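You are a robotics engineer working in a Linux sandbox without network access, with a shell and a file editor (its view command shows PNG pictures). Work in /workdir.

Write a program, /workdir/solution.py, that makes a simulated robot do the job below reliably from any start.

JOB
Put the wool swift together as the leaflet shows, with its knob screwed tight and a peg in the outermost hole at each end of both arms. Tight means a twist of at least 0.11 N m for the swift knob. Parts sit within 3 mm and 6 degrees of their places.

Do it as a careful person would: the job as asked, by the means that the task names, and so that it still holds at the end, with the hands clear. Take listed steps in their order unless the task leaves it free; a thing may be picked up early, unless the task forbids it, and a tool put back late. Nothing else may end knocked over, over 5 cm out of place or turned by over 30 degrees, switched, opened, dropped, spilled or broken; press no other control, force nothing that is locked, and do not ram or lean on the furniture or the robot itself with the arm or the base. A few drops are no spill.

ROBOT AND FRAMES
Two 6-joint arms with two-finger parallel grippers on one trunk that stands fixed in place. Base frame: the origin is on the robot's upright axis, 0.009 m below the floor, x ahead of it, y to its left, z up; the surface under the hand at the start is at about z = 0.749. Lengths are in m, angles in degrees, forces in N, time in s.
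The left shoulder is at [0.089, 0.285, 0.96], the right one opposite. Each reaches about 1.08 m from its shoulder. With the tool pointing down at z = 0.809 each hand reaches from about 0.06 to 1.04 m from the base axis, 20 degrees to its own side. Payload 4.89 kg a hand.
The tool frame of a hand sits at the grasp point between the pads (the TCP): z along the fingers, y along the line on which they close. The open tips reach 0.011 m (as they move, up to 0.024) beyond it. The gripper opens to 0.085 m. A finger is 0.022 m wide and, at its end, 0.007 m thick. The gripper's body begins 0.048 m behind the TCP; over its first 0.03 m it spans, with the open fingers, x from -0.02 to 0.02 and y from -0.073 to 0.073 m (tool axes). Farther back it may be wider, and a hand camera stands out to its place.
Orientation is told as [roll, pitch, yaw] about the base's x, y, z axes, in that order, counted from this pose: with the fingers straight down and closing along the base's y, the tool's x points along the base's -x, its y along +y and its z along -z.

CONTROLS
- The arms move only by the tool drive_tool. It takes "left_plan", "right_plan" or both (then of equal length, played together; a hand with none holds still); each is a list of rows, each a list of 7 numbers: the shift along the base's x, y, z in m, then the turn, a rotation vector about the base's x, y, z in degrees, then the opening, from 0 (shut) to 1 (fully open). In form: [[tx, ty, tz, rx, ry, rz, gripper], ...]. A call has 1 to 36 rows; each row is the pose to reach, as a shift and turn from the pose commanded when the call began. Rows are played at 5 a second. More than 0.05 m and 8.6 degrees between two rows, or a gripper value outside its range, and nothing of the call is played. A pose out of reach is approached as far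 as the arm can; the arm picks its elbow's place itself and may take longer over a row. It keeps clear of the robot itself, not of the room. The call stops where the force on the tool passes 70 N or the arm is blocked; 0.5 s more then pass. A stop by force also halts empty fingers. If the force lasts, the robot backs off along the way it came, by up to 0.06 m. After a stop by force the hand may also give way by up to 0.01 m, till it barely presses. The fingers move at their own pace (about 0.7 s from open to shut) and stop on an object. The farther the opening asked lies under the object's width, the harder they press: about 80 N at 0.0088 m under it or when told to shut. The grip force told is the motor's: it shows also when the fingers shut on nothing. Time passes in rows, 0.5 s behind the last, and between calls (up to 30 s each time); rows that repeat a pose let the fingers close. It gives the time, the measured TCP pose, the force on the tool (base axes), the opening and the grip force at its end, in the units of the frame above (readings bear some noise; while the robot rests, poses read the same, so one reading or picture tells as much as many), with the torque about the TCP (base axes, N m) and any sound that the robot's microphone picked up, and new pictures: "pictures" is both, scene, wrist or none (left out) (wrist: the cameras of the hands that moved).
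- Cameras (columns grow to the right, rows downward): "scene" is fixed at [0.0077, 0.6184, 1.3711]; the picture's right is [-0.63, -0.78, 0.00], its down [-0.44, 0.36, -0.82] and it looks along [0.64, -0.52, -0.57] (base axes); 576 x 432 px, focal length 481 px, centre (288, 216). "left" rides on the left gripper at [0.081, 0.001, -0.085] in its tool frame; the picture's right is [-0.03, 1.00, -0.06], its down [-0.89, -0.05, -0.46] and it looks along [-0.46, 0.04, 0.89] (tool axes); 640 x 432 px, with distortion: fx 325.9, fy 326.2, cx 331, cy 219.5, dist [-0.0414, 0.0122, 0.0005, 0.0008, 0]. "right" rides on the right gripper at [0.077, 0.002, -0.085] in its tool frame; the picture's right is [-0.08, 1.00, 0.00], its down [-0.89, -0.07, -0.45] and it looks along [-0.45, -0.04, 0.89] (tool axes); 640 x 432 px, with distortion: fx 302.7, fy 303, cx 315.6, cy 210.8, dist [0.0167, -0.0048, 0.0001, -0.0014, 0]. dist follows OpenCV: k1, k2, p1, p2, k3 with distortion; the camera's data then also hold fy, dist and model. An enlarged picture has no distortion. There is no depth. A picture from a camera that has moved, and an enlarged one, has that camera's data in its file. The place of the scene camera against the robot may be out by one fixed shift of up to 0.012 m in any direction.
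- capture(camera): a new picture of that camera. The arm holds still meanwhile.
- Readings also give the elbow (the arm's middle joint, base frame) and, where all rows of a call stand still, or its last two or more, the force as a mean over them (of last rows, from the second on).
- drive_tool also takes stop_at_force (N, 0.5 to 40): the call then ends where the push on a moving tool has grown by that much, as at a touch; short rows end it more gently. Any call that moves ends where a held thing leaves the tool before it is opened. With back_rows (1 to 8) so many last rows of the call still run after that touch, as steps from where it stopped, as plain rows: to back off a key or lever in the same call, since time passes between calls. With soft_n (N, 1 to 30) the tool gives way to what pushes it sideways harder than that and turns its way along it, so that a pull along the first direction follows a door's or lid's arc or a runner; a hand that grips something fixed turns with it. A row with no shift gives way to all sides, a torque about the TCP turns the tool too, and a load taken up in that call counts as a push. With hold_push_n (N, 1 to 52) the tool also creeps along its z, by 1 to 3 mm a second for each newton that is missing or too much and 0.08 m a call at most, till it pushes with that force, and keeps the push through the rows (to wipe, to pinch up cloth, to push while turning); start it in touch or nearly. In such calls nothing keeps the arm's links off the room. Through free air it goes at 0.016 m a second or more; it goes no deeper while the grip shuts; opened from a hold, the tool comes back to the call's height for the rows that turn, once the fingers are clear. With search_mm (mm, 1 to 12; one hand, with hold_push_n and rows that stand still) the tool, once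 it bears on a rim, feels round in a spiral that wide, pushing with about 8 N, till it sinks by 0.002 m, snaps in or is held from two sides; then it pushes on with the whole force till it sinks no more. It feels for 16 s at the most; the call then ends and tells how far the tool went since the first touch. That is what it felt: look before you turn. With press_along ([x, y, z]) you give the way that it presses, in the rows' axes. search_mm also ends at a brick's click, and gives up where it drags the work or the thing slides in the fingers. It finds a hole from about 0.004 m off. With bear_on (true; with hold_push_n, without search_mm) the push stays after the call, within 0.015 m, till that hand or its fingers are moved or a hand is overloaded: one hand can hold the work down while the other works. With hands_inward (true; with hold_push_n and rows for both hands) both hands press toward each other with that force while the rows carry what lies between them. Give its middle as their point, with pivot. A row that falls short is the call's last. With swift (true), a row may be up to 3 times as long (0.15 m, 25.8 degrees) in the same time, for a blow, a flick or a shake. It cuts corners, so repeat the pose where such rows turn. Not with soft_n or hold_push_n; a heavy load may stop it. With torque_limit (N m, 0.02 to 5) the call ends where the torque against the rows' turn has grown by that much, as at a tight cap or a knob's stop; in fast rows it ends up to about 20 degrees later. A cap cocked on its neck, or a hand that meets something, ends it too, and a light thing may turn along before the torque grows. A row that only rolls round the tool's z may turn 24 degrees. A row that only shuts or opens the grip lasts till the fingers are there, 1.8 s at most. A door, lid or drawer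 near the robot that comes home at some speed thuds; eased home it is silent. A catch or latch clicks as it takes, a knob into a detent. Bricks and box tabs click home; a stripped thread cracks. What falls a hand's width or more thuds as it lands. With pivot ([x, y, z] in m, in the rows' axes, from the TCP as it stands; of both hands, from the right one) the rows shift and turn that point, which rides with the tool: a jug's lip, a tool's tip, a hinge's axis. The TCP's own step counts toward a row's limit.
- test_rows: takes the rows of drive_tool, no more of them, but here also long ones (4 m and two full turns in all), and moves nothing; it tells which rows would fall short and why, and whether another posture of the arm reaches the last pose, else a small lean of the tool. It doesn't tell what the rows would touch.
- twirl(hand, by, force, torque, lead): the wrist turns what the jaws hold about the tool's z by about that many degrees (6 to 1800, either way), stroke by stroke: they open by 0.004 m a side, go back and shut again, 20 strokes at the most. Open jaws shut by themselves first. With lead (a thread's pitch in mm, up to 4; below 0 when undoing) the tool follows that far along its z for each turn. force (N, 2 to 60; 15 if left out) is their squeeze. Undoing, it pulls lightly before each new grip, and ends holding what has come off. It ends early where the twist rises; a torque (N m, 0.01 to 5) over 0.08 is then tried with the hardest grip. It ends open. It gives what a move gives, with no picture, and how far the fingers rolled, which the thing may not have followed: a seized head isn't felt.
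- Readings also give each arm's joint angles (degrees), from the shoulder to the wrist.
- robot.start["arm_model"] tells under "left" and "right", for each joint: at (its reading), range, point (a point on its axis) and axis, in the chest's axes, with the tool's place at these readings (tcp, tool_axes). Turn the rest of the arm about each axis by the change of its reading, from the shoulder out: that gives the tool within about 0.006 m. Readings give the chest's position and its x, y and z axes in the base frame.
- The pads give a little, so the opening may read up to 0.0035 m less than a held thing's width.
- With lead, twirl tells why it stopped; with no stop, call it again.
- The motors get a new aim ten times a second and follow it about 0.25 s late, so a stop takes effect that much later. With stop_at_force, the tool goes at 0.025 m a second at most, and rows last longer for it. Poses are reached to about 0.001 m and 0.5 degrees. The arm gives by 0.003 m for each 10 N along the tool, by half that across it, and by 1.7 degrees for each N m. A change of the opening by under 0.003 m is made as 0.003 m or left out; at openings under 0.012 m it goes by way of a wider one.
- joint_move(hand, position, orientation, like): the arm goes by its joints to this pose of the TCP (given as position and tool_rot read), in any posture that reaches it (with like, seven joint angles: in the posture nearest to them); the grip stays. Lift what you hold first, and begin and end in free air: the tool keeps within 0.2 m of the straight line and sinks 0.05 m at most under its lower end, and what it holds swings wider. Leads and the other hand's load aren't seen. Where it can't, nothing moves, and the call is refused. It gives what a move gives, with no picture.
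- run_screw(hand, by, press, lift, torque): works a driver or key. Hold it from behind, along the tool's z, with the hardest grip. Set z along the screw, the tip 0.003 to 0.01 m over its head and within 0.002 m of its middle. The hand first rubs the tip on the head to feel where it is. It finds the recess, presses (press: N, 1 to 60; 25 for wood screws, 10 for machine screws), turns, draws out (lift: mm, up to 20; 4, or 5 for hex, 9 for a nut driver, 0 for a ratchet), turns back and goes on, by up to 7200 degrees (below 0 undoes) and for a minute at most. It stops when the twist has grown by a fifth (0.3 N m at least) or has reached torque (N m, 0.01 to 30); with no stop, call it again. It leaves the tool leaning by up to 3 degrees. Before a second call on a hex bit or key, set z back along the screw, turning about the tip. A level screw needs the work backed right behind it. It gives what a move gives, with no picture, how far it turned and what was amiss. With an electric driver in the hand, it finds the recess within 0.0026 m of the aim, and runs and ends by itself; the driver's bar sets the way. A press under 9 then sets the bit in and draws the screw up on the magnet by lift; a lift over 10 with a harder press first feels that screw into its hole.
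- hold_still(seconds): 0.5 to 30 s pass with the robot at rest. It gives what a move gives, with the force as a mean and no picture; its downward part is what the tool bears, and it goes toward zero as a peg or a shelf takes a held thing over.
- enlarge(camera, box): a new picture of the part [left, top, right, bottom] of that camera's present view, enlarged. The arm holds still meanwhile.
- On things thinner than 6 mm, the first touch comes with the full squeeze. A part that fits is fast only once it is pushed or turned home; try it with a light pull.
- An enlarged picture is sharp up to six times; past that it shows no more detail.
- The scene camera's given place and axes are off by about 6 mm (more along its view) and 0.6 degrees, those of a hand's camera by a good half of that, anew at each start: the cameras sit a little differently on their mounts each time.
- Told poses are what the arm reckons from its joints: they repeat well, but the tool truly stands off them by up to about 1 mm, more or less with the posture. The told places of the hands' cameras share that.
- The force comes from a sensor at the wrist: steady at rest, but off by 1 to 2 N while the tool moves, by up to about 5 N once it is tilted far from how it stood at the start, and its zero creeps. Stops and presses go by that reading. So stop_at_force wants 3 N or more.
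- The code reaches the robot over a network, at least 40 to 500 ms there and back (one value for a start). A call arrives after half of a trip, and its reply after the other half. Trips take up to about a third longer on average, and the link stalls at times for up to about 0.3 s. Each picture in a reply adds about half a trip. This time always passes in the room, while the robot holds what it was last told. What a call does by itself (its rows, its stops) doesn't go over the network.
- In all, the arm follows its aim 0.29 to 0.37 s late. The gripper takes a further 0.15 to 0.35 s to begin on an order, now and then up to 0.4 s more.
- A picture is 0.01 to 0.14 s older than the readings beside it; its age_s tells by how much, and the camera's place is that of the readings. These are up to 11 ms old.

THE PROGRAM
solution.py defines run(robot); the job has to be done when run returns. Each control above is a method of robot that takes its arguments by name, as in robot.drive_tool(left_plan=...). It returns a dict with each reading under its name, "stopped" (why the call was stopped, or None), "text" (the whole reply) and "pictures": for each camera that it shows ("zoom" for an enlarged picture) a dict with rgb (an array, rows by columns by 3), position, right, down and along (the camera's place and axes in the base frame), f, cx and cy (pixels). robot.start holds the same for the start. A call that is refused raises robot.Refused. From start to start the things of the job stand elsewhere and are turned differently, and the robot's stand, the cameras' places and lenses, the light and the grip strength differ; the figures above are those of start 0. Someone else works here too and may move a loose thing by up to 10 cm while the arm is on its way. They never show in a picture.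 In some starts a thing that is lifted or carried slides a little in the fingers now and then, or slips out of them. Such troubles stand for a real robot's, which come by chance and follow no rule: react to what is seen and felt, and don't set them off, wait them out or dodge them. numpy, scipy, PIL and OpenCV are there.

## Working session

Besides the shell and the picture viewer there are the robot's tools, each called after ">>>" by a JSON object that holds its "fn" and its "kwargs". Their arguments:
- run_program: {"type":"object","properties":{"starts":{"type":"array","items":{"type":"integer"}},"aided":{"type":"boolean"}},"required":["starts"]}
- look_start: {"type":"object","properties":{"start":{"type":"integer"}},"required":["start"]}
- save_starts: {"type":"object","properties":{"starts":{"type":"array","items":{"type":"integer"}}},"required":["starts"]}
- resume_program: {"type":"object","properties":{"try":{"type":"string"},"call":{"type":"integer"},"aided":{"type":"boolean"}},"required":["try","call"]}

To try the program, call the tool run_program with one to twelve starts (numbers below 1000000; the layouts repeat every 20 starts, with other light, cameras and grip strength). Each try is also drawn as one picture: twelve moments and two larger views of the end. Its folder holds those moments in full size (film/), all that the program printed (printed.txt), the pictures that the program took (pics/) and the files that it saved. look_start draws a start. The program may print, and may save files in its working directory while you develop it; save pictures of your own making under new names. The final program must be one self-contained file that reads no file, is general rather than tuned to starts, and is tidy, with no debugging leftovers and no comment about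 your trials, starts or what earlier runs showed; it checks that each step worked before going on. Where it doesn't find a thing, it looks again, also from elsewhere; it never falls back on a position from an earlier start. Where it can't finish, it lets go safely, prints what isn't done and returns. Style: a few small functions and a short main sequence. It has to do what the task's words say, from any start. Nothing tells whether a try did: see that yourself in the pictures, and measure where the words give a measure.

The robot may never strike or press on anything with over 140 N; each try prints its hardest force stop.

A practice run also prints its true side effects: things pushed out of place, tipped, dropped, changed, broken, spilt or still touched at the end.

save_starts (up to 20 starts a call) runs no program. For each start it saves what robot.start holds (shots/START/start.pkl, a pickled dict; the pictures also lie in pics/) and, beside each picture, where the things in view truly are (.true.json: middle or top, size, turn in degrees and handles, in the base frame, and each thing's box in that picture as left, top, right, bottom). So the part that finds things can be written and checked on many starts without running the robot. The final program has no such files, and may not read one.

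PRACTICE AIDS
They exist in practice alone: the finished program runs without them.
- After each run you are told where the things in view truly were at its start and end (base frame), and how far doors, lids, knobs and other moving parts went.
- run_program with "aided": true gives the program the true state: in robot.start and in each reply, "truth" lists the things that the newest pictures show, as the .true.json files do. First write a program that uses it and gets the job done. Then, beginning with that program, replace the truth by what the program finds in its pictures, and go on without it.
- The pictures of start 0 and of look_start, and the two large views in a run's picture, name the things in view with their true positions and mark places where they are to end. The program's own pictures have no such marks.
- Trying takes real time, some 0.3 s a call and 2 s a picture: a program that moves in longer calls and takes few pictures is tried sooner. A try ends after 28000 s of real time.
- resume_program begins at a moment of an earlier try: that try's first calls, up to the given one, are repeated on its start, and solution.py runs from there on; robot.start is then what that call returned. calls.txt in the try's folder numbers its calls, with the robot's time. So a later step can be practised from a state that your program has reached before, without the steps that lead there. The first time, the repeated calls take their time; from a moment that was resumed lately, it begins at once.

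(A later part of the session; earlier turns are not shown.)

>>> {"fn": "run_program", "kwargs": {"starts": [123,124,125,126,127,128,129,130,131,132,118,101]}}

```text
start 123: the program ran to its end; ended at 1342 s after 607 calls; force stops 0; side effects: none; picture: runs/050_start123/film.png
truly, at the start (base frame, m): 
truly, at the end (base frame, m): swift spindle foot middle [0.621, -0.199, 0.79], turned 77.0 degrees; swift cross foot middle [0.621, -0.199, 0.754], turned 168.0 degrees; swift spacer middle [0.621, -0.198, 0.781], turned 151.0 degrees; swift arm middle [0.62, -0.199, 0.811], turned 123.0 degrees; swift arm middle [0.62, -0.199, 0.811], turned -147.0 degrees; swift washer middle [0.62, -0.199, 0.821], turned 68.0 degrees; swift washer middle [0.62, -0.198, 0.8], turned -145.0 degrees; swift peg middle [0.781, -0.096, 0.858], turned 78.0 degrees; swift peg middle [0.46, -0.301, 0.858], turned 111.0 degrees; swift peg middle [0.518, -0.039, 0.858], turned -168.0 degrees; swift peg middle [0.723, -0.359, 0.858], turned -39.0 degrees; swift knob middle [0.621, -0.199, 0.836], turned 58.0 degrees; washer rest middle [0.716, 0.362, 0.754], turned -101.0 degrees; swift peg block middle [0.813, -0.259, 0.755], turned -95.0 degrees
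calls 607 real 1455 s cpu 65

start 124: the program ran to its end; ended at 1522 s after 662 calls; force stops 0; side effects: none; picture: runs/050_start124/film.png
truly, at the start (base frame, m): 
truly, at the end (base frame, m): swift spindle foot middle [0.546, 0.001, 0.782], turned -40.0 degrees; swift cross foot middle [0.546, 0.001, 0.745], turned 50.0 degrees; swift spacer middle [0.546, 0.001, 0.772], turned -73.0 degrees; swift arm middle [0.546, 0.001, 0.803], turned -175.0 degrees; swift arm middle [0.546, 0.001, 0.803], turned 95.0 degrees; swift washer middle [0.546, 0.001, 0.813], turned 69.0 degrees; swift washer middle [0.546, 0.001, 0.792], turned -116.0 degrees; swift peg middle [0.531, 0.194, 0.851], turned -99.0 degrees; swift peg middle [0.353, -0.016, 0.851], turned 19.0 degrees; swift peg middle [0.562, -0.193, 0.851], turned 21.0 degrees; swift peg middle [0.74, 0.018, 0.851], turned 51.0 degrees; swift knob middle [0.546, 0.001, 0.829], turned -30.0 degrees; swift peg block middle [0.67, -0.213, 0.746], turned -128.0 degrees; washer rest middle [0.797, 0.354, 0.745], turned -77.0 degrees
calls 662 real 1492 s cpu 70

start 125: the program ran to its end; ended at 1226 s after 593 calls; force stops 0; side effects: none; picture: runs/050_start125/film.png
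truly, at the start (base frame, m): 
truly, at the end (base frame, m): swift spindle foot middle [0.603, -0.12, 0.777], turned -175.0 degrees; swift cross foot middle [0.602, -0.121, 0.744], turned 95.0 degrees; swift spacer middle [0.603, -0.12, 0.769], turned 114.0 degrees; swift arm middle [0.603, -0.121, 0.797], turned -130.0 degrees; swift arm middle [0.603, -0.12, 0.797], turned -40.0 degrees; swift washer middle [0.859, 0.189, 0.753], turned 92.0 degrees; swift peg middle [0.826, -0.305, 0.793], turned -21.0 degrees; swift peg middle [0.82, -0.351, 0.793], turned 20.0 degrees; swift peg middle [0.814, -0.397, 0.793], turned 112.0 degrees; swift peg middle [0.809, -0.443, 0.793], turned 175.0 degrees; swift knob middle [0.636, -0.337, 0.745], turned 83.0 degrees; washer rest middle [0.853, 0.154, 0.744], turned -97.0 degrees
Trouble: the washer slipped out of the fingers.
304 sound thud
Trouble: the washer slipped out of the fingers.
Trouble: no washer was seen.
Trouble: the fingers did not close on the washer.
Trouble: no washer was seen.
Trouble: the fingers did not close on the washer.
Trouble: the fingers did not close on the washer.
Trouble: the fingers did not close on the washer.
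Not done:
- fit the washer
- fit the knob
- tighten the knob
- set all four pegs
calls 593 real 973 s cpu 167

start 126: the program ran to its end; ended at 1417 s after 699 calls; force stops 0; side effects: none; picture: runs/050_start126/film.png
truly, at the start (base frame, m): 
truly, at the end (base frame, m): swift spindle foot middle [0.636, -0.024, 0.79], turned -130.0 degrees; swift cross foot middle [0.636, -0.024, 0.753], turned 140.0 degrees; swift spacer middle [0.636, -0.024, 0.781], turned 73.0 degrees; swift arm middle [0.636, -0.024, 0.811], turned 96.0 degrees; swift arm middle [0.636, -0.024, 0.811], turned -174.0 degrees; swift washer middle [0.636, -0.024, 0.821], turned 62.0 degrees; swift washer middle [0.636, -0.023, 0.8], turned 35.0 degrees; swift peg middle [0.655, -0.217, 0.859], turned -42.0 degrees; swift peg middle [0.828, -0.004, 0.859], turned -50.0 degrees; swift peg middle [0.617, 0.168, 0.859], turned 58.0 degrees; swift knob middle [0.636, -0.024, 0.837], turned 52.0 degrees; washer rest middle [0.851, 0.445, 0.754], turned -77.0 degrees; swift peg block middle [0.881, -0.143, 0.755], turned -82.0 degrees
Trouble: the spacer was not seen where it should be.
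calls 699 real 1452 s cpu 73

start 127: the program ran to its end; ended at 1157 s after 648 calls; force stops 0; side effects: none; picture: runs/050_start127/film.png
truly, at the start (base frame, m): 
truly, at the end (base frame, m): swift spindle foot middle [0.658, -0.128, 0.789], turned -49.0 degrees; swift cross foot middle [0.658, -0.128, 0.752], turned -138.0 degrees; swift spacer middle [0.659, -0.127, 0.78], turned -4.0 degrees; swift arm middle [0.659, -0.128, 0.81], turned 177.0 degrees; swift arm middle [0.659, -0.128, 0.81], turned -93.0 degrees; swift washer middle [0.659, -0.127, 0.82], turned 27.0 degrees; swift washer middle [0.659, -0.128, 0.799], turned -5.0 degrees; swift peg middle [0.85, -0.138, 0.858], turned -168.0 degrees; swift peg middle [0.65, -0.32, 0.858], turned 168.0 degrees; swift peg middle [0.668, 0.064, 0.858], turned -171.0 degrees; swift peg middle [0.467, -0.117, 0.858], turned 168.0 degrees; swift knob middle [0.658, -0.128, 0.836], turned -178.0 degrees; washer rest middle [0.78, 0.394, 0.753], turned -58.0 degrees
calls 648 real 1252 s cpu 66

start 128: the program ran to its end; ended at 1470 s after 675 calls; force stops 0; side effects: none; picture: runs/050_start128/film.png
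truly, at the start (base frame, m): 
truly, at the end (base frame, m): swift spindle foot middle [0.62, -0.096, 0.783], turned -41.0 degrees; swift cross foot middle [0.62, -0.096, 0.749], turned -130.0 degrees; swift spacer middle [0.621, -0.096, 0.775], turned 79.0 degrees; swift arm middle [0.621, -0.096, 0.803], turned 5.0 degrees; swift arm middle [0.621, -0.096, 0.803], turned 95.0 degrees; swift washer middle [0.62, -0.096, 0.813], turned -112.0 degrees; swift washer middle [0.62, -0.096, 0.793], turned 1.0 degrees; swift peg middle [0.802, -0.08, 0.849], turned 20.0 degrees; swift peg middle [0.637, -0.277, 0.848], turned -150.0 degrees; swift peg middle [0.604, 0.085, 0.848], turned 71.0 degrees; swift peg middle [0.439, -0.112, 0.849], turned -8.0 degrees; swift knob middle [0.62, -0.096, 0.828], turned -107.0 degrees; swift peg block middle [0.8, -0.213, 0.75], turned -84.0 degrees; washer rest middle [0.699, 0.369, 0.749], turned -140.0 degrees
calls 675 real 1454 s cpu 68

start 129: the program ran to its end; ended at 1392 s after 661 calls; force stops 0; side effects: none; picture: runs/050_start129/film.png
truly, at the start (base frame, m): 
truly, at the end (base frame, m): swift spindle foot middle [0.667, -0.134, 0.779], turned 162.0 degrees; swift cross foot middle [0.667, -0.134, 0.742], turned 73.0 degrees; swift spacer middle [0.667, -0.134, 0.77], turned -22.0 degrees; swift arm middle [0.668, -0.135, 0.801], turned -153.0 degrees; swift arm middle [0.667, -0.135, 0.801], turned -63.0 degrees; swift washer middle [0.667, -0.134, 0.812], turned 66.0 degrees; swift washer middle [0.667, -0.135, 0.79], turned -147.0 degrees; swift peg middle [0.843, -0.043, 0.85], turned -165.0 degrees; swift peg middle [0.759, -0.31, 0.85], turned 143.0 degrees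; swift peg middle [0.576, 0.041, 0.85], turned 133.0 degrees; swift peg middle [0.492, -0.226, 0.85], turned -52.0 degrees; swift knob middle [0.667, -0.134, 0.827], turned -20.0 degrees; washer rest middle [0.792, 0.195, 0.742], turned -97.0 degrees; swift peg block middle [0.837, -0.407, 0.743], turned -116.0 degrees
calls 661 real 1480 s cpu 68

start 130: the program ran to its end; ended at 1566 s after 678 calls; force stops 0; side effects: none; picture: runs/050_start130/film.png
truly, at the start (base frame, m): 
truly, at the end (base frame, m): swift spindle foot middle [0.669, -0.135, 0.779], turned 133.0 degrees; swift cross foot middle [0.669, -0.135, 0.742], turned -136.0 degrees; swift spacer middle [0.669, -0.135, 0.77], turned -93.0 degrees; swift arm middle [0.669, -0.134, 0.801], turned 178.0 degrees; swift arm middle [0.669, -0.135, 0.801], turned 88.0 degrees; swift washer middle [0.669, -0.135, 0.812], turned -118.0 degrees; swift peg middle [0.866, -0.141, 0.85], turned 12.0 degrees; swift peg middle [0.662, -0.332, 0.85], turned -123.0 degrees; swift peg middle [0.676, 0.062, 0.85], turned 132.0 degrees; swift peg middle [0.471, -0.128, 0.85], turned 116.0 degrees; swift knob middle [0.669, -0.135, 0.827], turned -111.0 degrees; washer rest middle [0.912, 0.274, 0.742], turned -85.0 degrees; swift peg block middle [0.744, -0.401, 0.743], turned -91.0 degrees
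Trouble: the cross foot was not seen where it should be.
calls 678 real 1422 s cpu 76

start 131: the program ran to its end; ended at 1186 s after 626 calls; force stops 0; side effects: none; picture: runs/050_start131/film.png
truly, at the start (base frame, m): 
truly, at the end (base frame, m): swift spindle foot middle [0.658, -0.095, 0.796], turned 180.0 degrees; swift cross foot middle [0.658, -0.095, 0.758], turned 91.0 degrees; swift spacer middle [0.658, -0.095, 0.786], turned -136.0 degrees; swift arm middle [0.658, -0.095, 0.817], turned -134.0 degrees; swift arm middle [0.658, -0.095, 0.817], turned 136.0 degrees; swift washer middle [0.658, -0.095, 0.828], turned -93.0 degrees; swift washer middle [0.658, -0.095, 0.806], turned -147.0 degrees; swift peg middle [0.796, 0.046, 0.866], turned 39.0 degrees; swift peg middle [0.799, -0.233, 0.866], turned 82.0 degrees; swift peg middle [0.517, 0.043, 0.866], turned 154.0 degrees; swift peg middle [0.52, -0.236, 0.866], turned 123.0 degrees; swift knob middle [0.658, -0.095, 0.843], turned -17.0 degrees; swift peg block middle [0.722, -0.367, 0.76], turned -108.0 degrees; washer rest middle [0.761, 0.319, 0.759], turned -102.0 degrees; wool ball middle [0.943, -0.516, 0.776], turned -133.0 degrees
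calls 626 real 1203 s cpu 68

start 132: the program ran to its end; ended at 1430 s after 684 calls; force stops 0; side effects: none; picture: runs/050_start132/film.png
truly, at the start (base frame, m): 
truly, at the end (base frame, m): swift spindle foot middle [0.54, -0.24, 0.785], turned 135.0 degrees; swift cross foot middle [0.54, -0.24, 0.752], turned 46.0 degrees; swift spacer middle [0.54, -0.24, 0.777], turned -130.0 degrees; swift arm middle [0.54, -0.24, 0.804], turned -178.0 degrees; swift arm middle [0.54, -0.24, 0.804], turned 91.0 degrees; swift washer middle [0.54, -0.24, 0.814], turned 73.0 degrees; swift peg middle [0.363, -0.245, 0.849], turned 176.0 degrees; swift peg middle [0.536, -0.063, 0.848], turned -132.0 degrees; swift peg middle [0.544, -0.416, 0.849], turned -170.0 degrees; swift peg middle [0.716, -0.234, 0.849], turned -162.0 degrees; swift knob middle [0.54, -0.24, 0.828], turned -25.0 degrees; washer rest middle [0.763, 0.164, 0.752], turned -84.0 degrees; swift peg block middle [0.716, -0.494, 0.753], turned -134.0 degrees
Trouble: the washer slipped out of the fingers.
calls 684 real 1519 s cpu 73

start 118: the program ran to its end; ended at 1511 s after 664 calls; force stops 0; side effects: none; picture: runs/050_start118/film.png
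truly, at the start (base frame, m): 
truly, at the end (base frame, m): swift spindle foot middle [0.611, -0.065, 0.796], turned -34.0 degrees; swift cross foot middle [0.611, -0.065, 0.758], turned -123.0 degrees; swift spacer middle [0.611, -0.065, 0.787], turned -22.0 degrees; swift arm middle [0.611, -0.064, 0.819], turned -169.0 degrees; swift arm middle [0.611, -0.064, 0.818], turned 101.0 degrees; swift washer middle [0.611, -0.065, 0.83], turned -115.0 degrees; swift washer middle [0.611, -0.065, 0.807], turned -109.0 degrees; swift peg middle [0.811, -0.024, 0.869], turned -63.0 degrees; swift peg middle [0.652, -0.264, 0.869], turned -158.0 degrees; swift peg middle [0.571, 0.135, 0.869], turned 177.0 degrees; swift peg middle [0.412, -0.104, 0.869], turned 88.0 degrees; swift knob middle [0.611, -0.065, 0.846], turned 15.0 degrees; washer rest middle [0.831, 0.402, 0.758], turned -111.0 degrees; swift peg block middle [0.793, -0.291, 0.759], turned -83.0 degrees
calls 664 real 1439 s cpu 69

start 101: the program ran to its end; ended at 1515 s after 787 calls; force stops 0; side effects: none; picture: runs/050_start101/film.png
truly, at the start (base frame, m): 
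truly, at the end (base frame, m): swift spindle foot middle [0.603, -0.233, 0.795], turned 130.0 degrees; swift cross foot middle [0.603, -0.234, 0.756], turned 40.0 degrees; swift spacer middle [0.603, -0.233, 0.785], turned 29.0 degrees; swift arm middle [0.603, -0.233, 0.817], turned 176.0 degrees; swift arm middle [0.603, -0.233, 0.817], turned 86.0 degrees; swift washer middle [0.603, -0.233, 0.828], turned 44.0 degrees; swift washer middle [0.603, -0.233, 0.806], turned -92.0 degrees; swift peg middle [0.4, -0.22, 0.868], turned -106.0 degrees; swift peg middle [0.616, -0.03, 0.868], turned -22.0 degrees; swift peg middle [0.59, -0.436, 0.868], turned -96.0 degrees; swift peg middle [0.806, -0.246, 0.868], turned 14.0 degrees; swift knob middle [0.603, -0.233, 0.844], turned -79.0 degrees; washer rest middle [0.713, 0.467, 0.757], turned -109.0 degrees; swift peg block middle [0.798, -0.085, 0.758], turned -78.0 degrees
Trouble: the cross foot slipped out of the fingers.
Trouble: the spindle foot slipped out of the fingers.
calls 787 real 1453 s cpu 98
```

```bash
cd /workdir && grep -n "==\|TROUBLE\|SOUND\|left the tool" runs/050_start125/log.txt | awk -F: '$1>300' | cut -c1-190 | sed -n 20,110p
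```

```text
506:== let_go call 352
509:== survey 0.02 call 354
529:== add_part call 381
530:== locate washer washer call 381
536:== find_fallen right fallen washer call 385
579:== find_fallen right fallen washer call 389
621:== stand_up right washer call 393
622:== take_fallen right washer 0 call 393
628:!! TROUBLE in take_fallen the fingers did not close on the washer
629:!! TROUBLE in stand_up the fingers did not close on the washer
630:!! TROUBLE in locate the fingers did not close on the washer
631:!! TROUBLE in add_part the fingers did not close on the washer
632:== let_go call 398
635:== survey -0.02 call 400
656:== add_part call 428
657:== locate washer washer call 428
663:== find_fallen right fallen washer call 432
708:== find_fallen right fallen washer call 438
751:== find_fallen right fallen washer call 442
793:!! TROUBLE in locate no washer was seen
794:!! TROUBLE in add_part no washer was seen
795:== let_go call 446
798:== survey 0.06 call 448
818:== add_part call 475
819:== locate washer washer call 475
826:== find_fallen right fallen washer call 480
869:== find_fallen right fallen washer call 484
911:== stand_up right washer call 488
912:== take_fallen right washer 0 call 488
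919:!! TROUBLE in take_fallen the fingers did not close on the washer
920:!! TROUBLE in stand_up the fingers did not close on the washer
921:!! TROUBLE in locate the fingers did not close on the washer
922:!! TROUBLE in add_part the fingers did not close on the washer
923:== let_go call 494
926:== survey -0.06 call 496
948:== add_part call 525
949:== locate washer washer call 525
955:== find_fallen right fallen washer call 529
999:== stand_up right washer call 535
1000:== take_fallen right washer 0 call 535
1007:!! TROUBLE in take_fallen the fingers did not close on the washer
1008:!! TROUBLE in stand_up the fingers did not close on the washer
1009:!! TROUBLE in locate the fingers did not close on the washer
1010:!! TROUBLE in add_part the fingers did not close on the washer
1011:== let_go call 541
1014:== survey 0 call 543
1036:== add_part call 572
1037:== locate washer washer call 572
1043:== find_fallen right fallen washer call 576
1085:== stand_up right washer call 580
1086:== take_fallen right washer 0 call 580
1093:!! TROUBLE in take_fallen the fingers did not close on the washer
1094:!! TROUBLE in stand_up the fingers did not close on the washer
1095:!! TROUBLE in locate the fingers did not close on the washer
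1096:!! TROUBLE in add_part the fingers did not close on the washer
1097:== let_go call 586
```

View /workdir/runs/050_start125/film.png

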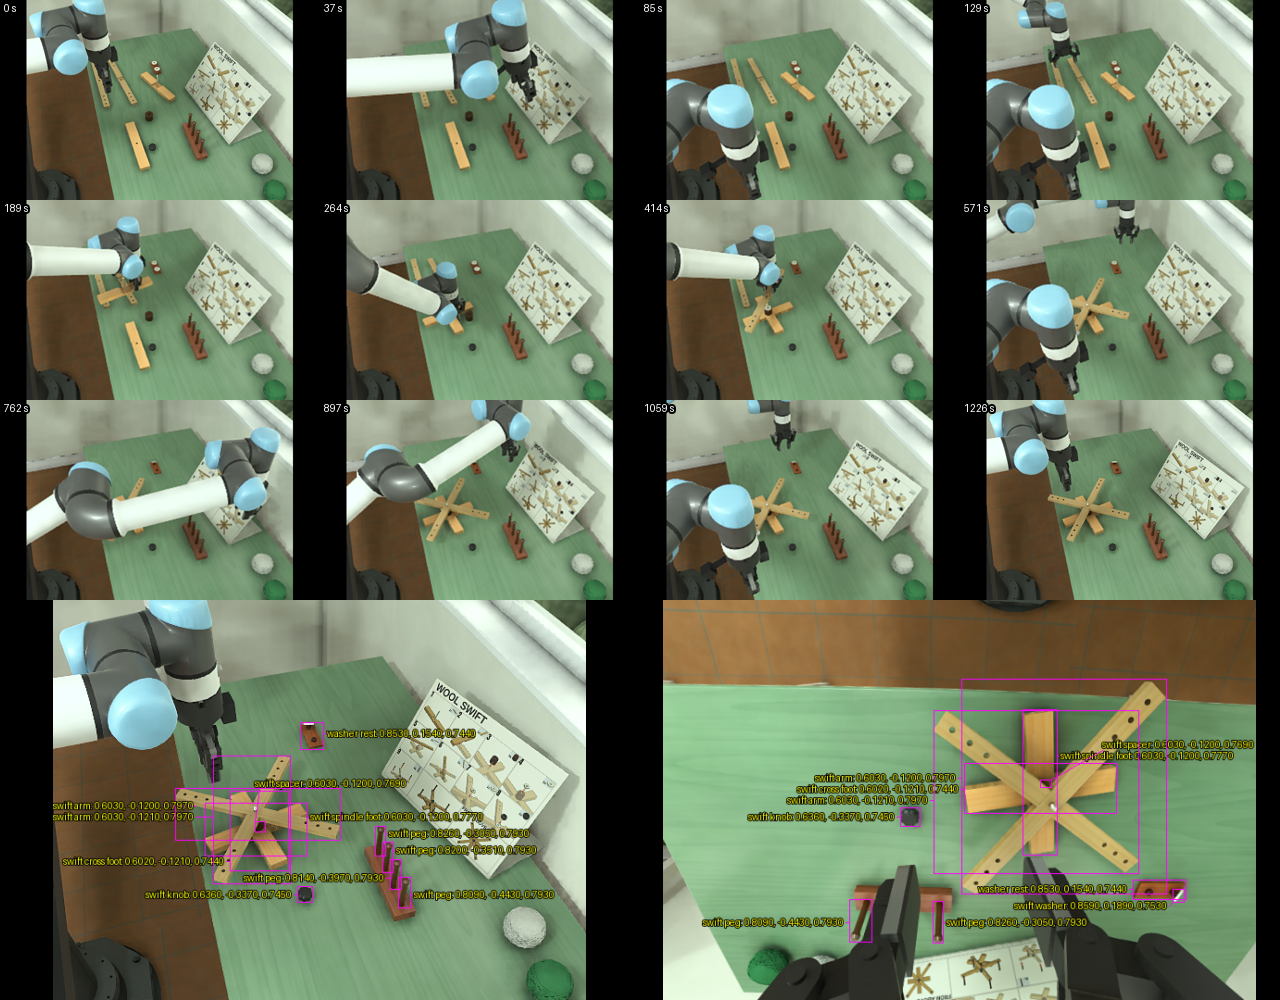

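```bash
cd /workdir && sed -n 335,375p runs/050_start125/log.txt | cut -c1-200 | grep -v "FIT.*q=0.[012]"; echo ...; sed -n 505,632p runs/050_start125/log.txt | cut -c1-200 | grep -v "FIT.*q=0.[0123]"
```

```text
 299  575.4 l n=3 [0.8551 0.181  0.8866] [0.2, -0.2, 72.2] w46.0 F [0.4 0.6 0.2] Tz 0.0  
 300  580.4 l n=21 [0.8558 0.1816 0.7901] [-0.3, -0.2, 72.2] w46.0 F [0.3 0.  0.3] Tz -0.01 {'stop_at_force': 5} 
  FIT 73 washer n=1 q=0.95 [0.8557 0.1815 0.7536] d [-0.2 -0.2  0. ] r [0. 0. 0.] yaw 72.3 s 0.926
 302  582.6 l n=5 [0.8562 0.1814 0.7715] [0.2, 0.2, 72.6] w46.0 F [-0.2  0.1  0.3] Tz -0.01 {'stop_at_force': 5} 
 303  584.6 l n=4 [0.8562 0.1814 0.7717] [0.2, 0.2, 72.6] w29.6 F [-0.1  0.1  0.6] Tz -0.01  
   SOUND thud
 304  586.4 l n=6 [0.8563 0.1817 0.8961] [0.2, 0.2, 72.6] w0.0 F [-0.1  0.  -0.7] Tz -0.03  stopped in row 6 (left hand): the held thing left the tool; the commanded pose is now the measured one
!! TROUBLE in add_part the washer slipped out of the fingers
== let_go call 304
 305  588.6 l n=4 [0.8563 0.1816 0.8959] [0.2, 0.2, 72.6] w45.6 F [-0.2  0.1 -0.4] Tz -0.03  
 306  590.3 r n=4 [ 0.42   -0.6     1.0806] [0.0, 0.0, 0.2] w46.0 F [-0.2 -0.4 -0.1] Tz 0.0  
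== survey -0.04 call 306
 307  592.5 l n=7 [0.8562 0.1814 1.0308] [0.2, 0.2, 72.6] w45.6 F [-0.2 -0.2 -0.2] Tz -0.02  
 308  596.7 l n=17 [0.42   0.6    1.0791] [-0.2, 0.1, 0.3] w45.6 F [-0.1  0.2 -0.4] Tz -0.01  
 309  599.0 l n=7 [0.46   0.4099 1.1401] [0.0, 6.0, -0.2] w45.6 F [ 0.1  0.3 -0.5] Tz -0.02  
 311  601.9 l n=9 [0.4601 0.1097 1.14  ] [0.2, 6.0, -0.2] w45.6 F [ 0.8  0.  -0.4] Tz 0.0  
 313  604.0 l n=5 [0.6197 0.1108 1.14  ] [0.1, 0.0, -0.1] w45.6 F [ 0.1 -0.2 -0.2] Tz -0.01  
 315  606.1 l n=5 [0.7602 0.1097 1.1404] [-0.3, -14.0, 0.3] w45.6 F [-0.5 -0.5  0.2] Tz 0.04  
 317  609.0 l n=9 [0.7598 0.4103 1.1399] [0.0, -14.2, 0.2] w45.6 F [-0.7 -0.8 -0.1] Tz 0.06  
 319  611.3 l n=5 [0.6195 0.41   1.1398] [0.1, 0.0, -0.2] w45.6 F [ 0.2 -0.4 -0.4] Tz -0.02  
 321  614.2 l n=9 [0.4206 0.5995 1.0796] [0.1, 0.0, -0.2] w45.6 F [ 0.3 -0.1 -0.1] Tz 0.0  
 322  616.0 r n=5 [ 0.46   -0.4904  1.1398] [-0.2, 6.1, 0.2] w46.0 F [ 0.4 -0.2  0.5] Tz 0.0  
 324  619.0 r n=9 [ 0.4597 -0.1891  1.14  ] [-0.1, 5.9, -0.3] w46.0 F [0.1 0.  0. ] Tz 0.01  
 326  621.3 r n=6 [ 0.62   -0.1902  1.1404] [0.2, 0.4, 0.1] w46.0 F [-0.3  0.3  0.5] Tz 0.01  
 328  623.4 r n=5 [ 0.76   -0.1904  1.14  ] [0.0, -14.6, 0.2] w46.0 F [0.  0.1 0.1] Tz 0.02  
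 330  626.4 r n=9 [ 0.7601 -0.4901  1.1393] [0.0, -13.9, -0.2] w46.0 F [ 0.3  0.2 -0.7] Tz 0.03  
 332  628.4 r n=5 [ 0.6203 -0.4901  1.1408] [0.0, 0.2, -0.1] w46.0 F [0.3 0.3 0.4] Tz 0.02  
 334  630.9 r n=7 [ 0.42   -0.5996  1.0797] [0.2, -0.1, -0.1] w46.0 F [-0.1  0.4 -0.3] Tz 0.0  
  MAP lower arm [ 0.6013 -0.119   0.8038] yaw 50 score 1.06
  MAP peg block [ 0.814  -0.3722  0.7552] yaw 84 score 1.13
  MAP washer [0.859  0.188  0.7386] yaw 3 score 0.34
  MAP knob [ 0.6351 -0.336   0.7543] yaw 3 score 0.90
== add_part call 334
== locate washer washer call 334
 335  640.0 l n=17 [0.7939 0.1703 0.8873] [-0.1, 0.2, -86.9] w45.6 F [-0.1  0.   0. ] Tz -0.01  
 337  642.1 l n=5 [0.9257 0.177  0.8876] [-0.1, 0.2, -87.5] w45.6 F [0.4 0.1 0. ] Tz -0.01  
  MAP fallen washer [ 0.9394 -0.2233  0.7571] yaw 128 score 0.60
== find_fallen right fallen washer call 338
 339  646.0 l n=7 [0.8869 0.1883 1.0304] [-0.1, 0.2, -87.5] w45.6 F [ 0.2 -0.5 -0.1] Tz 0.0  
...
!! TROUBLE in add_part no washer was seen
== let_go call 352
 353  692.4 l n=4 [0.4198 0.6001 1.0796] [0.0, -0.2, -0.2] w45.6 F [ 0.2 -0.6 -0.6] Tz -0.01  
 354  694.0 r n=4 [ 0.8707 -0.1327  1.0271] [-0.1, -0.1, 4.8] w46.0 F [ 0.6 -0.1  0.1] Tz 0.02  
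== survey 0.02 call 354
 355  698.4 r n=18 [ 0.4196 -0.6     1.0799] [0.3, 0.3, 0.0] w46.0 F [0.8 0.9 0.3] Tz 0.02  
 356  700.3 l n=5 [0.4598 0.4701 1.1398] [-0.1, 6.0, -0.1] w45.6 F [ 0.3  0.4 -0.1] Tz -0.01  
 358  703.2 l n=9 [0.4601 0.1693 1.1403] [0.1, 5.9, 0.3] w45.6 F [-0.1  0.3 -0.2] Tz -0.01  
 360  705.3 l n=5 [0.62   0.1703 1.1399] [0.1, 0.2, -0.2] w45.6 F [-0.3 -0.4 -0.5] Tz 0.0  
 362  707.4 l n=5 [0.76   0.17   1.1406] [0.0, -14.2, 0.1] w45.6 F [-1.  -0.6 -0.2] Tz 0.07  
 364  710.4 l n=9 [0.7603 0.4701 1.1389] [-0.1, -13.9, 0.0] w45.6 F [-0.2 -0.8 -0.1] Tz 0.06  
 366  712.5 l n=5 [0.6195 0.4701 1.1398] [-0.1, -0.2, 0.0] w45.6 F [ 0.4 -0.2 -0.1] Tz 0.0  
 368  715.3 l n=8 [0.42   0.5994 1.0803] [-0.1, 0.0, -0.1] w45.6 F [ 0.3 -0.3  0.3] Tz 0.01  
 369  717.4 r n=6 [ 0.4603 -0.4296  1.1407] [-0.3, 5.9, 0.0] w46.0 F [ 0.4 -0.1  0.5] Tz 0.01  
 371  720.3 r n=9 [ 0.4601 -0.1302  1.1391] [0.0, 6.1, 0.1] w46.0 F [0.2 0.1 0.3] Tz 0.02  
 373  722.4 r n=5 [ 0.6203 -0.13    1.1404] [0.0, 0.0, -0.1] w46.0 F [-0.2  0.1  0.5] Tz 0.01  
 375  724.6 r n=5 [ 0.76   -0.1305  1.1401] [0.3, -14.1, -0.2] w46.0 F [-0.4  0.1  0.1] Tz 0.02  
 377  727.5 r n=9 [ 0.7597 -0.4302  1.1401] [0.0, -14.0, -0.1] w46.0 F [ 0.3  0.7 -0.5] Tz 0.01  
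 379  729.6 r n=5 [ 0.6201 -0.4292  1.1394] [0.1, -0.1, 0.0] w46.0 F [0.7 0.5 0.3] Tz 0.02  
 381  732.4 r n=8 [ 0.4195 -0.6004  1.0805] [-0.1, -0.1, 0.1] w46.0 F [0.3 0.5 0.2] Tz 0.01  
  MAP lower arm [ 0.6029 -0.1217  0.8038] yaw 140 score 0.87
  MAP peg block [ 0.814  -0.3722  0.7552] yaw 83 score 1.12
  MAP washer [ 0.955  -0.368   0.7386] yaw 3 score 0.28
  MAP knob [ 0.6351 -0.336   0.7543] yaw 3 score 0.91
== add_part call 381
== locate washer washer call 381
 382  741.5 r n=19 [ 0.9196 -0.3709  1.028 ] [0.1, 0.2, 107.7] w46.0 F [ 0.4 -0.3  0.6] Tz 0.03  
 384  743.5 r n=4 [ 0.8604 -0.4267  1.0281] [-0.1, 0.1, 107.6] w46.0 F [0.6 0.8 0.2] Tz 0.01  
  MAP fallen washer [ 0.9873 -0.2126  0.7571] yaw 37 score 0.60
== find_fallen right fallen washer call 385
 386  748.7 r n=15 [ 0.9158 -0.3264  1.0273] [-0.2, -0.2, 4.9] w46.0 F [0.4 0.2 0.2] Tz 0.02  
 388  751.3 r n=7 [ 0.8721 -0.1366  1.0284] [0.4, 0.0, 4.4] w46.0 F [-0.2  0.1  0.4] Tz 0.01  
  FIT 214 washer n=2 q=0.51 [ 0.9728 -0.211   0.7348] d [ -0.1  -3.4 -20.8] r [ 3.9 -6.9 -0. ] yaw -173.4 s 0.926
  FIT 215 washer n=2 q=0.40 [ 0.9737 -0.2111  0.7389] d [  0.3  -9.4 -15. ] r [-6.6 -2.3  0. ] yaw -142.6 s 0.926
  FIT 233 washer n=2 q=0.47 [ 0.9727 -0.2112  0.7348] d [ 0.   0.1 -0.1] r [ 0.  -0.5 -0. ] yaw -173.5 s 0.926
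  MAP fallen washer [ 0.9474 -0.3887  0.7571] yaw 49 score 0.58
== find_fallen right fallen washer call 389
 390  761.9 r n=10 [ 0.9084 -0.4922  1.0277] [0.0, 0.2, -6.5] w46.0 F [0.2 0.4 0.3] Tz 0.02  
 392  764.4 r n=7 [ 0.9093 -0.2829  1.0279] [-0.1, 0.1, -6.5] w46.0 F [-0.1 -0.1 -0.2] Tz 0.02  
  FIT 252 washer n=2 q=0.50 [ 0.9469 -0.3896  0.7465] d [-0.1  0.9 -2.7] r [ 12.8 -21.4   0.2] yaw 162.2 s 0.926
  FIT 264 washer n=2 q=0.44 [ 0.9451 -0.3913  0.7467] d [-2.1  3.  -4.1] r [11.1 10.9  0. ] yaw 174.6 s 0.926
  FIT 265 washer n=2 q=0.40 [ 0.9454 -0.3889  0.7455] d [-3.3 -0.5 -4.3] r [-15.3  10.9   0. ] yaw -168.4 s 0.926
  FIT 270 washer n=2 q=0.51 [ 0.9458 -0.3873  0.7477] d [-1.1  1.1 -0.5] r [ 12.8 -19.2   0.1] yaw 175.1 s 0.926
  FIT 272 washer n=2 q=0.49 [ 0.9458 -0.3875  0.7477] d [-0.  -0.3  0. ] r [ 0.1  0.  -0. ] yaw 175.1 s 0.926
== stand_up right washer call 393
== take_fallen right washer 0 call 393
 394  773.2 r n=4 [ 0.9199 -0.3886  1.028 ] [-0.1, -0.1, 2.4] w46.0 F [-0.4  0.9  0.4] Tz 0.01  
 395  781.3 r n=36 [ 0.9393 -0.3881  0.8507] [-0.2, -0.1, 2.4] w46.0 F [0.  0.2 1.2] Tz 0.04 {'stop_at_force': 5} 
 396  785.3 r n=16 [ 0.9478 -0.3878  0.7769] [-0.1, -0.1, 2.4] w46.0 F [-0.4  0.5  2. ] Tz 0.05 {'stop_at_force': 5} 
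 397  787.4 r n=6 [ 0.948  -0.3871  0.7638] [-0.1, -0.1, 2.4] w46.0 F [ 0.4 -0.1  0.8] Tz 0.05 {'stop_at_force': 5} 
 398  789.6 r n=4 [ 0.948 -0.387  0.764] [-0.1, -0.1, 2.4] w0.0 F [ 0.8 -0.1  0.4] Tz 0.04  
!! TROUBLE in take_fallen the fingers did not close on the washer
!! TROUBLE in stand_up the fingers did not close on the washer
!! TROUBLE in locate the fingers did not close on the washer
!! TROUBLE in add_part the fingers did not close on the washer
== let_go call 398
```

```bash
cd /workdir && cat src/b_shapes.py src/c_fit.py src/d_map.py
```

```text
# ---------------------------------------------------------------- shapes

@dataclass(eq=False)
class Thing:
    """A thing with the middle of its top face, its axes and its scale."""
    kind: str
    pos: np.ndarray
    rot: np.ndarray
    scale: float = 1.0

    @property
    def mm(self):
        return self.scale * MM

    @property
    def size(self):
        return np.array(SIZES[self.kind]) * self.mm

    @property
    def yaw(self):
        return bearing(self.rot[:, 0])

    @property
    def tilt(self):
        return np.degrees(np.arctan2(span(self.rot[:, 2]), self.rot[2, 2]))

    @property
    def middle(self):
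        return (self.pos + self.base) / 2

    @property
    def base(self):
        """The middle of its lower end."""
        return self.placed(-(self.size[2] + TENON * self.mm * (self.kind == "peg")) * UP)

    def placed(self, points):
        return self.pos + points @ self.rot.T

    def local(self, points):
        return (points - self.pos) @ self.rot

    def turned(self, angle):
        return replace(self, rot=spin(angle * UP) @ self.rot)

    def raised(self, height):
        return replace(self, pos=self.pos + height * UP)

    def standing_at(self, z):
        return self.raised(z - self.base[2])

    def upright(self):
        return replace(self, rot=spin(self.yaw * UP))

    def pitched(self):
        """A round thing, turned about its own axis till its y axis is level."""
        return replace(self, rot=axes(0, -self.tilt, bearing(-self.rot[:, 2])))

    def beside(self, kind, x=0, z=0):
        """Another thing of the kit, so many mm along and above this one."""
        return replace(self, kind=kind, pos=self.placed(np.array([x, 0, z]) * self.mm))

    def moved_with(self, before, after):
        """The thing as it rides along with another one."""
        return replace(self, pos=after.placed(before.local(self.pos)), rot=after.rot @ before.rot.T @ self.rot)

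    def changed(self, by):
        """The thing shifted (mm) and turned (degrees) in its own axes and scaled (%) by seven numbers."""
        return Thing(self.kind, self.placed(by[:3] * MM), self.rot @ spin(by[3:6]), self.scale + by[6] / 100)

    def distance(self, points):
        """How far the points are from the thing, seen from above."""
        offsets = abs(self.upright().local(points))
        if self.kind in PROFILES:
            return span(offsets) - self.size[0] / 2
        return span(np.maximum(offsets - self.size / 2, 0))

    def bulk(self):
        """Points that fill the thing."""
        points = box_points(self.size * (-0.5, -0.5, -1), self.size * (0.5, 0.5, 0))
        return self.placed(points[span(points) < self.size[0] / 2 + 3 * MM])


def line(a, b, count):
    """An edge as short strokes, each a pair of points."""
    steps = (np.arange(count)[:, None, None] + np.array([[0.5], [0.51]])) / count
    return np.array(a) + steps * np.subtract(b, a)


def ring(radius, z, count=48, lobes=0.0):
    angle = (np.arange(count)[:, None] + np.array([0, 0.01])) * 2 * np.pi / count
    radius = radius * (1 - lobes * np.sin(4 * angle) ** 2)
    return np.stack([radius * np.cos(angle), radius * np.sin(angle), np.full_like(angle, z)], -1)


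def round_shape(kind, eye):
    """The edges of a round thing as seen from the eye, and a test for being inside it."""
    corners, rims, walls = PROFILES[kind]
    radii, depths = np.transpose(corners)
    lobes = 0.095 * (kind == "knob")
    edges = [ring(radii[rim], -depths[rim], lobes=lobes * (radii[rim] == radii.max())) for rim in rims]
    if kind in ("spacer", "washer"):
        edges.append(ring(BORE + (1.15 if kind == "washer" else 0.85), 0, 24))
    for wall, side in product(walls, (-1, 1)):
        graze = np.degrees(np.arccos(min(1, radii[wall] / span(eye))))
        flank = radii[wall] * heading(bearing(eye) + side * graze)
        count = int(4 * np.sqrt(depths[wall + 1] - depths[wall]))
        edges.append(line(flank - depths[wall] * UP, flank - depths[wall + 1] * UP, count))
    return np.concatenate(edges), lambda p: span(p) < np.interp(-p[..., 2], depths, radii * (1 - lobes), 0, 0)


def bar_shape(kind, _eye):
    """The edges of the notched middle of a bar, and a test for being inside it."""
    _, width, height = SIZES[kind]
    half, end = width / 2, 90
    notched, plain = (0, -height) if kind in ("spindle foot", "lower arm") else (-height, 0)
    edges = [] if kind == "spindle foot" else [ring(BORE, max(plain, -height / 2), 40)]
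    for y in (-half, half):
        edges += [line((-end, y, plain), (end, y, plain), 48),
                  line((-end, y, notched), (-half, y, notched), 20),
                  line((half, y, notched), (end, y, notched), 20),
                  line((-half, y, -height / 2), (half, y, -height / 2), 12),
                  line((y, -half, notched), (y, half, notched), 16)]

    def inside(p):
        notch = (abs(p[..., 0]) < half) & (abs(p[..., 2] - notched) < height / 2)
        return (abs(p[..., 1]) < half) & (abs(p[..., 2] + height / 2) < height / 2) & ~notch
    return np.concatenate(edges), inside


def hole_shape(kind, _eye):
    """The edges round a peg's hole in an arm or in the peg block."""
    end, half, _ = np.divide(SIZES[kind], 2)
    edges = [ring(BORE, 0)] + [line((end, -half, 0), (end, half, 0), 16)] * kind.endswith("end")
    edges += [line((-end, y, 0), (end, y, 0), 16) for y in (-half, half)]
    return np.concatenate(edges), lambda p: p[..., 2] < 0


SHAPES = {**dict.fromkeys(PROFILES, round_shape), **dict.fromkeys(BARS, bar_shape),
          **dict.fromkeys(("arm end", "inner hole", "block end"), hole_shape)}

# ---------------------------------------------------------------- measuring in close-ups

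class View:
    """A picture without distortion; mount is the camera's error, shared by all of its pictures."""

    def __init__(self, picture, mount):
        self.picture, self.mount = picture, mount
        self.focal = np.array([picture["f"], picture.get("fy", picture["f"])])
        self.centre = np.array([picture["cx"], picture["cy"]])
        self.rgb = picture["rgb"]
        if "dist" in picture:
            lens = np.vstack([np.column_stack([np.diag(self.focal), self.centre]), UP])
            self.rgb = cv2.undistort(self.rgb, lens, np.array(picture["dist"], float))
        self.smooth = cv2.GaussianBlur(self.rgb.astype(np.float32), (0, 0), 1.0)

    def pose(self):
        told = np.column_stack([self.picture[name] for name in ("right", "down", "along")])
        return self.picture["position"] + told @ self.mount[:3] * MM, told @ spin(self.mount[3:])

    @property
    def eye(self):
        return self.pose()[0]

    def project(self, points):
        eye, rot = self.pose()
        seen = (points - eye) @ rot
        return self.centre + self.focal * seen[..., :2] / np.maximum(seen[..., 2:], MM)

    def shows(self, pixels, margin=4):
        return np.all((pixels > margin) & (pixels < np.array(self.rgb.shape[1::-1]) - margin), -1)

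    def pixels_per_mm(self, point):
        return self.focal[0] * MM / np.linalg.norm(point - self.eye)

    def edge_field(self):
        """Thin edges, as vectors at twice the angle of their normals, so that polarity drops out."""
        gx, gy = (cv2.Sobel(self.smooth, -1, *order) / 8 for order in ((1, 0), (0, 1)))
        field = np.dstack([(gx * gx - gy * gy).sum(2), 2 * (gx * gy).sum(2)])
        field = cv2.GaussianBlur(field, (0, 0), 1.0)
        strength = np.sqrt(np.linalg.norm(field, axis=2))
        floor = 5 * np.median(strength) + 1
        return field / (cv2.dilate(strength, np.ones((7, 7))) ** 2 + floor ** 2)[..., None], floor


def sample(image, pixels):
    flat = pixels.reshape(len(pixels), -1, 2).astype(np.float32)
    values = cv2.remap(image, flat, None, cv2.INTER_LINEAR, borderMode=cv2.BORDER_REPLICATE)
    return values.reshape(*pixels.shape[:-1], -1)


def outline(thing, view):
    """Pixels and normals of the thing's visible edges, and how the pixels follow its seven numbers."""
    eye = thing.local(view.eye) / thing.mm
    strokes, inside = SHAPES[thing.kind](thing.kind, eye)
    rays = strokes[:, 0] + np.geomspace(0.002, 0.5, 20)[:, None, None] * (eye - strokes[:, 0])
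    drawn, *nudged = (view.project(other.placed(strokes * other.mm))
                      for other in (thing, *map(thing.changed, 0.01 * np.eye(7))))
    keep = ~inside(rays).any(0) & view.shows(drawn[:, 0])
    along = (drawn[:, 1] - drawn[:, 0])[keep]
    normals = along[:, ::-1] * (1, -1) / (np.linalg.norm(along, axis=1, keepdims=True) + 1e-12)
    return drawn[keep, 0], normals, np.stack(nudged - drawn, -1)[keep, 0] * 100


def search(thing, views, fields, spread):
    """Rough fit: a shrinking swarm of guesses, scored on less and less blurred edges."""
    random = np.random.default_rng(0)
    outlines = [outline(thing, view) for view in views]
    best = np.zeros((1, 7))
    for share in (1, 0.3, 0.15, 0.08, 0.04):
        guesses = best[random.integers(len(best), size=4000)] + random.normal(size=(4000, 7)) * spread * share
        guesses[:len(best)] = best
        score = -0.004 * ((guesses / np.maximum(spread, 1e-6)) ** 2).sum(1)
        for view, field, (pixels, normals, slopes) in zip(views, fields, outlines):
            if len(pixels):
                blur = max(2.0, 0.15 * share * max(spread[:3].max(), 4) * view.pixels_per_mm(thing.pos))
                doubled = np.column_stack([normals[:, 0] ** 2 - normals[:, 1] ** 2, 2 * normals.prod(1)])
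                shifted = pixels + np.tensordot(guesses, slopes, (1, 2))
                found = sample(cv2.GaussianBlur(field, (0, 0), blur), shifted)
                score += (found * doubled).sum(2).mean(1) * blur / 1.5 / len(views)
        best = guesses[np.argsort(-score)[:int(10 + 60 * share)]]
    return best[0]


def nearest_edges(view, pixels, normals, reach, floor):
    """How far along each normal the nearest clear edge lies, in pixels, and how clear it is."""
    steps = np.arange(-int(reach) - 2, int(reach) + 3)
    along = np.arange(-3, 4, 1.5)[:, None] * (normals[:, ::-1] * (1, -1))[:, None, None]
    strips = sample(view.smooth, pixels[:, None, None] + steps[:, None, None] * normals[:, None, None] + along)
    slope = np.linalg.norm(np.gradient(strips.mean(2), axis=1), axis=2)
    before, here, after = slope[:, :-2], slope[:, 1:-1], slope[:, 2:]
    clear = (here >= before) * (here > after) * here ** 2 / (here ** 2 + floor ** 2)
    best = np.argmax(clear * here ** 0.3 * np.exp(-(steps[1:-1] / reach) ** 2), 1)
    before, here, after, clear = (a[np.arange(len(best)), best] for a in (before, here, after, clear))
    return steps[1:-1][best] + np.clip((after - before) / (4 * here - 2 * before - 2 * after + 1e-6), -1, 1), clear


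def fit(thing, views, shift=(0, 0, 0), turn=(0, 0, 0), scale=0):
    """Fit the thing's outline to the views, given how far off it may be (mm, degrees, %).

    Returns the fitted thing and the share of its outline that lies on edges in the worst view.
    """
    spread = np.array([*shift, *turn, scale], float)
    fields, floors = zip(*(view.edge_field() for view in views))
    change = search(thing, views, fields, spread)
    thing, change = thing.changed(change), change / np.maximum(spread, 1e-9)
    for reach_mm in (1.2, 0.9, 0.7, 0.5, 0.5):
        matrix, vector, support = np.eye(7), -change, []
        for view, floor in zip(views, floors):
            pixels, normals, slopes = outline(thing, view)
            if len(pixels) < 20:
                return thing, 0.0
            reach = max(2.5, reach_mm * view.pixels_per_mm(thing.pos))
            gaps, clear = nearest_edges(view, pixels, normals, reach, floor / 2)
            weights = clear / (1 + (2.5 * gaps / reach) ** 2) ** 2
            rows = np.einsum("nk,nkp->np", normals, slopes) * spread
            matrix = matrix + rows.T * weights @ rows / reach ** 2
            vector = vector + rows.T * weights @ gaps / reach ** 2
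            support.append(np.mean((clear > 0.4) & (abs(gaps) < 0.6 * reach)))
        step = np.linalg.solve(matrix, vector)
        thing, change = thing.changed(step * spread), change + step
    return thing, min(support)


def best_fit(views, guesses, **spread):
    return max((fit(guess, views, **spread) for guess in guesses), key=lambda found: found[1])


def measure(views, *guesses, least=0.3, **spread):
    """The thing fitted to the views, which have to show it."""
    thing, support = best_fit(views, guesses, **spread)
    if support < least:
        raise Trouble(f"the {thing.kind} was not seen where it should be")
    return thing


# ---------------------------------------------------------------- the table from above

CELL = 2 * MM
GRID = np.dstack(np.meshgrid(np.arange(0.28, 1.12, CELL), np.arange(-0.84, 0.84, CELL), 0.0, indexing="ij"))


def table_colours(view, z, step=1):
    """The view laid on the level z, as log colours less the table's own, and a weight for each cell."""
    points = GRID[::step, ::step] + z * UP
    pixels, rays = view.project(points), points - view.eye
    seen = view.shows(pixels, 10)
    colours = np.log(sample(view.rgb, pixels) + np.float32(8))
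    central = colours[seen & (span(points - GRID.mean((0, 1))) < 0.45)]
    greenest = central[np.argsort(central[:, 0] - central[:, 1])[:len(central) // 2]]
    return colours - np.median(greenest, 0), seen * (rays[..., 2] / np.linalg.norm(rays, axis=2)) ** 12


def blend(layers, weights):
    return np.einsum("vij...,vij->ij...", layers, weights / (np.sum(weights, 0) + 1e-9))


def table_outline(red, seen):
    green = ndimage.binary_opening(seen & (red < 0.08), iterations=2)
    labels = ndimage.label(green)[0]
    areas = np.bincount(labels[green], minlength=1)
    cells = np.argwhere((areas >= 0.15 * areas.max())[labels])
    return cv2.fillConvexPoly(np.zeros(red.shape), cv2.convexHull(cells[:, ::-1]), 1) > 0


def parts_level(views):
    """The level at which the views of the things on the table agree best."""
    def disagreement(z):
        colours, weights = map(np.array, zip(*(table_colours(view, z, 3) for view in views)))
        reds, weights = colours[..., 0] - colours[..., 1], (weights > 0.01) * 1.0
        red = blend(reds, weights)
        table = ndimage.binary_erosion(table_outline(red, weights.any(0)), iterations=4)
        return blend(abs(reds - red), weights)[table].mean()
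    return min(np.arange(0.72, 0.80, 0.004), key=disagreement)


def colour_layers(mosaic, table):
    """How far each cell has the colours of the kit. What is beyond the table counts as wood."""
    def ramp(values, low, high):
        return np.clip((values - low) / (high - low), 0, 1)
    red, green, blue = np.moveaxis(mosaic, 2, 0)
    wood = ramp((red - blue) / np.clip(ndimage.maximum_filter(red - blue, 9), 0.3, 0.6), 0.35, 0.75)
    dark = ramp(-green, 0.05, 0.8)
    layers = {"wood": np.maximum(wood, ~table), "brown": wood * dark, "white": (1 - wood) * ramp(blue, 0, 0.8),
              "black": (1 - wood) * dark * ramp(red - green, 0, 0.12)}
    return {name: ndimage.gaussian_filter(layer, 0.7) for name, layer in layers.items()}


def template(kind):
    """How a thing shows from above: weighted groups of points (mm) in the map's layers."""
    half, side, _ = np.divide(SIZES[kind], 2)

    def grid(xs, ys):
        return np.array([(x, y, 0) for x in xs for y in ys])

    def circles(*shares):
        return np.concatenate([ring(share * half, 0, 16)[:, 0] for share in shares])
    colour = {"washer": "white", "knob": "black"}.get(kind.split()[-1], "brown")
    if kind == "washer":
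        return [(colour, circles(0.55, 0.8), 1), (colour, circles(0.06, 1.2, 1.25, 1.3), -1)]
    if kind in ("spacer", "knob"):
        return [(colour, circles(0.45, 0.75), 1), (colour, circles(1.45), -1)]
    along, across = np.linspace(-0.95, 0.95, 14) * half, np.array([-0.6, 0, 0.6]) * side
    body, beside = ("wood", -0.7) if colour == "brown" else (colour, -1.3)
    return [(body, grid(along, across), 1), (body, grid(along, (-side - 6, side + 6)), beside),
            (body, grid((4 - half, half - 4), across), 0.3), (body, grid((-4 - half, half + 4), across), -0.3),
            (colour, grid(along, across), -0.3 if kind in BARS else 0.3)]


def on_map(layer, places, points, yaw):
    """The layer's values at points that are turned by the yaw and laid round each of the places."""
    cells = ((places - GRID[0, 0]) / CELL)[:, None, 1::-1] + (points @ spin(yaw * UP).T / CELL)[:, 1::-1]
    return sample(layer, cells)[..., 0]


def outside(things, places, margin):
    """Those of the places that lie neither under nor over one of the things."""
    for thing in things:
        places = places[thing.distance(places) > margin]
    return places


class TableMap:
    """A mosaic of the table top at the height z, in which things are found by colour and outline."""

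    def __init__(self, views, z, known_table=False):
        colours, weights = map(np.array, zip(*(table_colours(view, z + 0.015) for view in views)))
        mosaic = blend(colours, weights)
        table = table_outline(mosaic[..., 0] - mosaic[..., 1], weights.any(0)) | known_table
        self.z, self.layers = z, colour_layers(mosaic, table)
        self.inland = ndimage.distance_transform_edt(ndimage.binary_erosion(table)) * CELL
        smooth = ndimage.gaussian_filter(colours, (0, 1, 1, 0))
        edges = np.linalg.norm(np.hypot(*np.gradient(smooth, axis=(1, 2))), axis=3) > 0.05
        agreed = blend(ndimage.maximum_filter(edges, (1, 9, 9)), (weights > 0) * 1.0) > 0.7
        self.busy = GRID[::2, ::2][((agreed | (self.layers["wood"] > 0.5)) & (self.inland > 0.02))[::2, ::2]]

    def clutter(self, things):
        """Points on walls round whatever else stands on the table, such as the leaflet."""
        mask = np.zeros(GRID[::2, ::2].shape[:2], bool)
        mask[tuple(np.rint((outside(things, self.busy, 0.03) - GRID[0, 0]) / CELL / 2).astype(int).T[:2])] = True
        mask = ndimage.binary_opening(ndimage.binary_closing(mask, iterations=2), np.ones((8, 8)))
        rim = GRID[::2, ::2][mask & ~ndimage.binary_erosion(mask)]
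        return (rim[:, None] + np.arange(self.z, self.z + 0.15, 0.015)[:, None] * UP).reshape(-1, 3)

    def find(self, kind, places, scales, known=()):
        """The best match for this kind of thing near one of the places, apart from the known things."""
        groups, (length, width, height) = template(kind), SIZES[kind]
        unknown = np.all([thing.distance(GRID) > 0.002 + 0.3 * np.clip(thing.pos[2] - self.z - 0.025, 0, 0.06)
                          for thing in known], 0)
        layers = {name: layer * unknown for name, layer in self.layers.items()}

        def match(yaw, scale):
            scores = sum(weight * on_map(layers[layer], places, points * scale * MM, yaw).mean(1)
                         for layer, points, weight in groups)
            return scores.max(), np.argmax(scores), yaw, scale
        trials = product(range(0, 180, 4 if length > width else 180), scales[:1])
        for reach, turn in ((0.15 * length * MM, 1.0), (0.004, 0.3), (0, 0)):
            self.score, index, yaw, scale = max(match(*trial) for trial in trials)
            thing = Thing(kind, places[index], spin(yaw * UP), scale)
            places = thing.placed(box_points((-reach, -0.004, 0), (reach, 0.004, 0), CELL))
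            trials = product(yaw + turn * np.arange(-3, 4), scales)
        return thing.raised(self.z + height * thing.mm)
```

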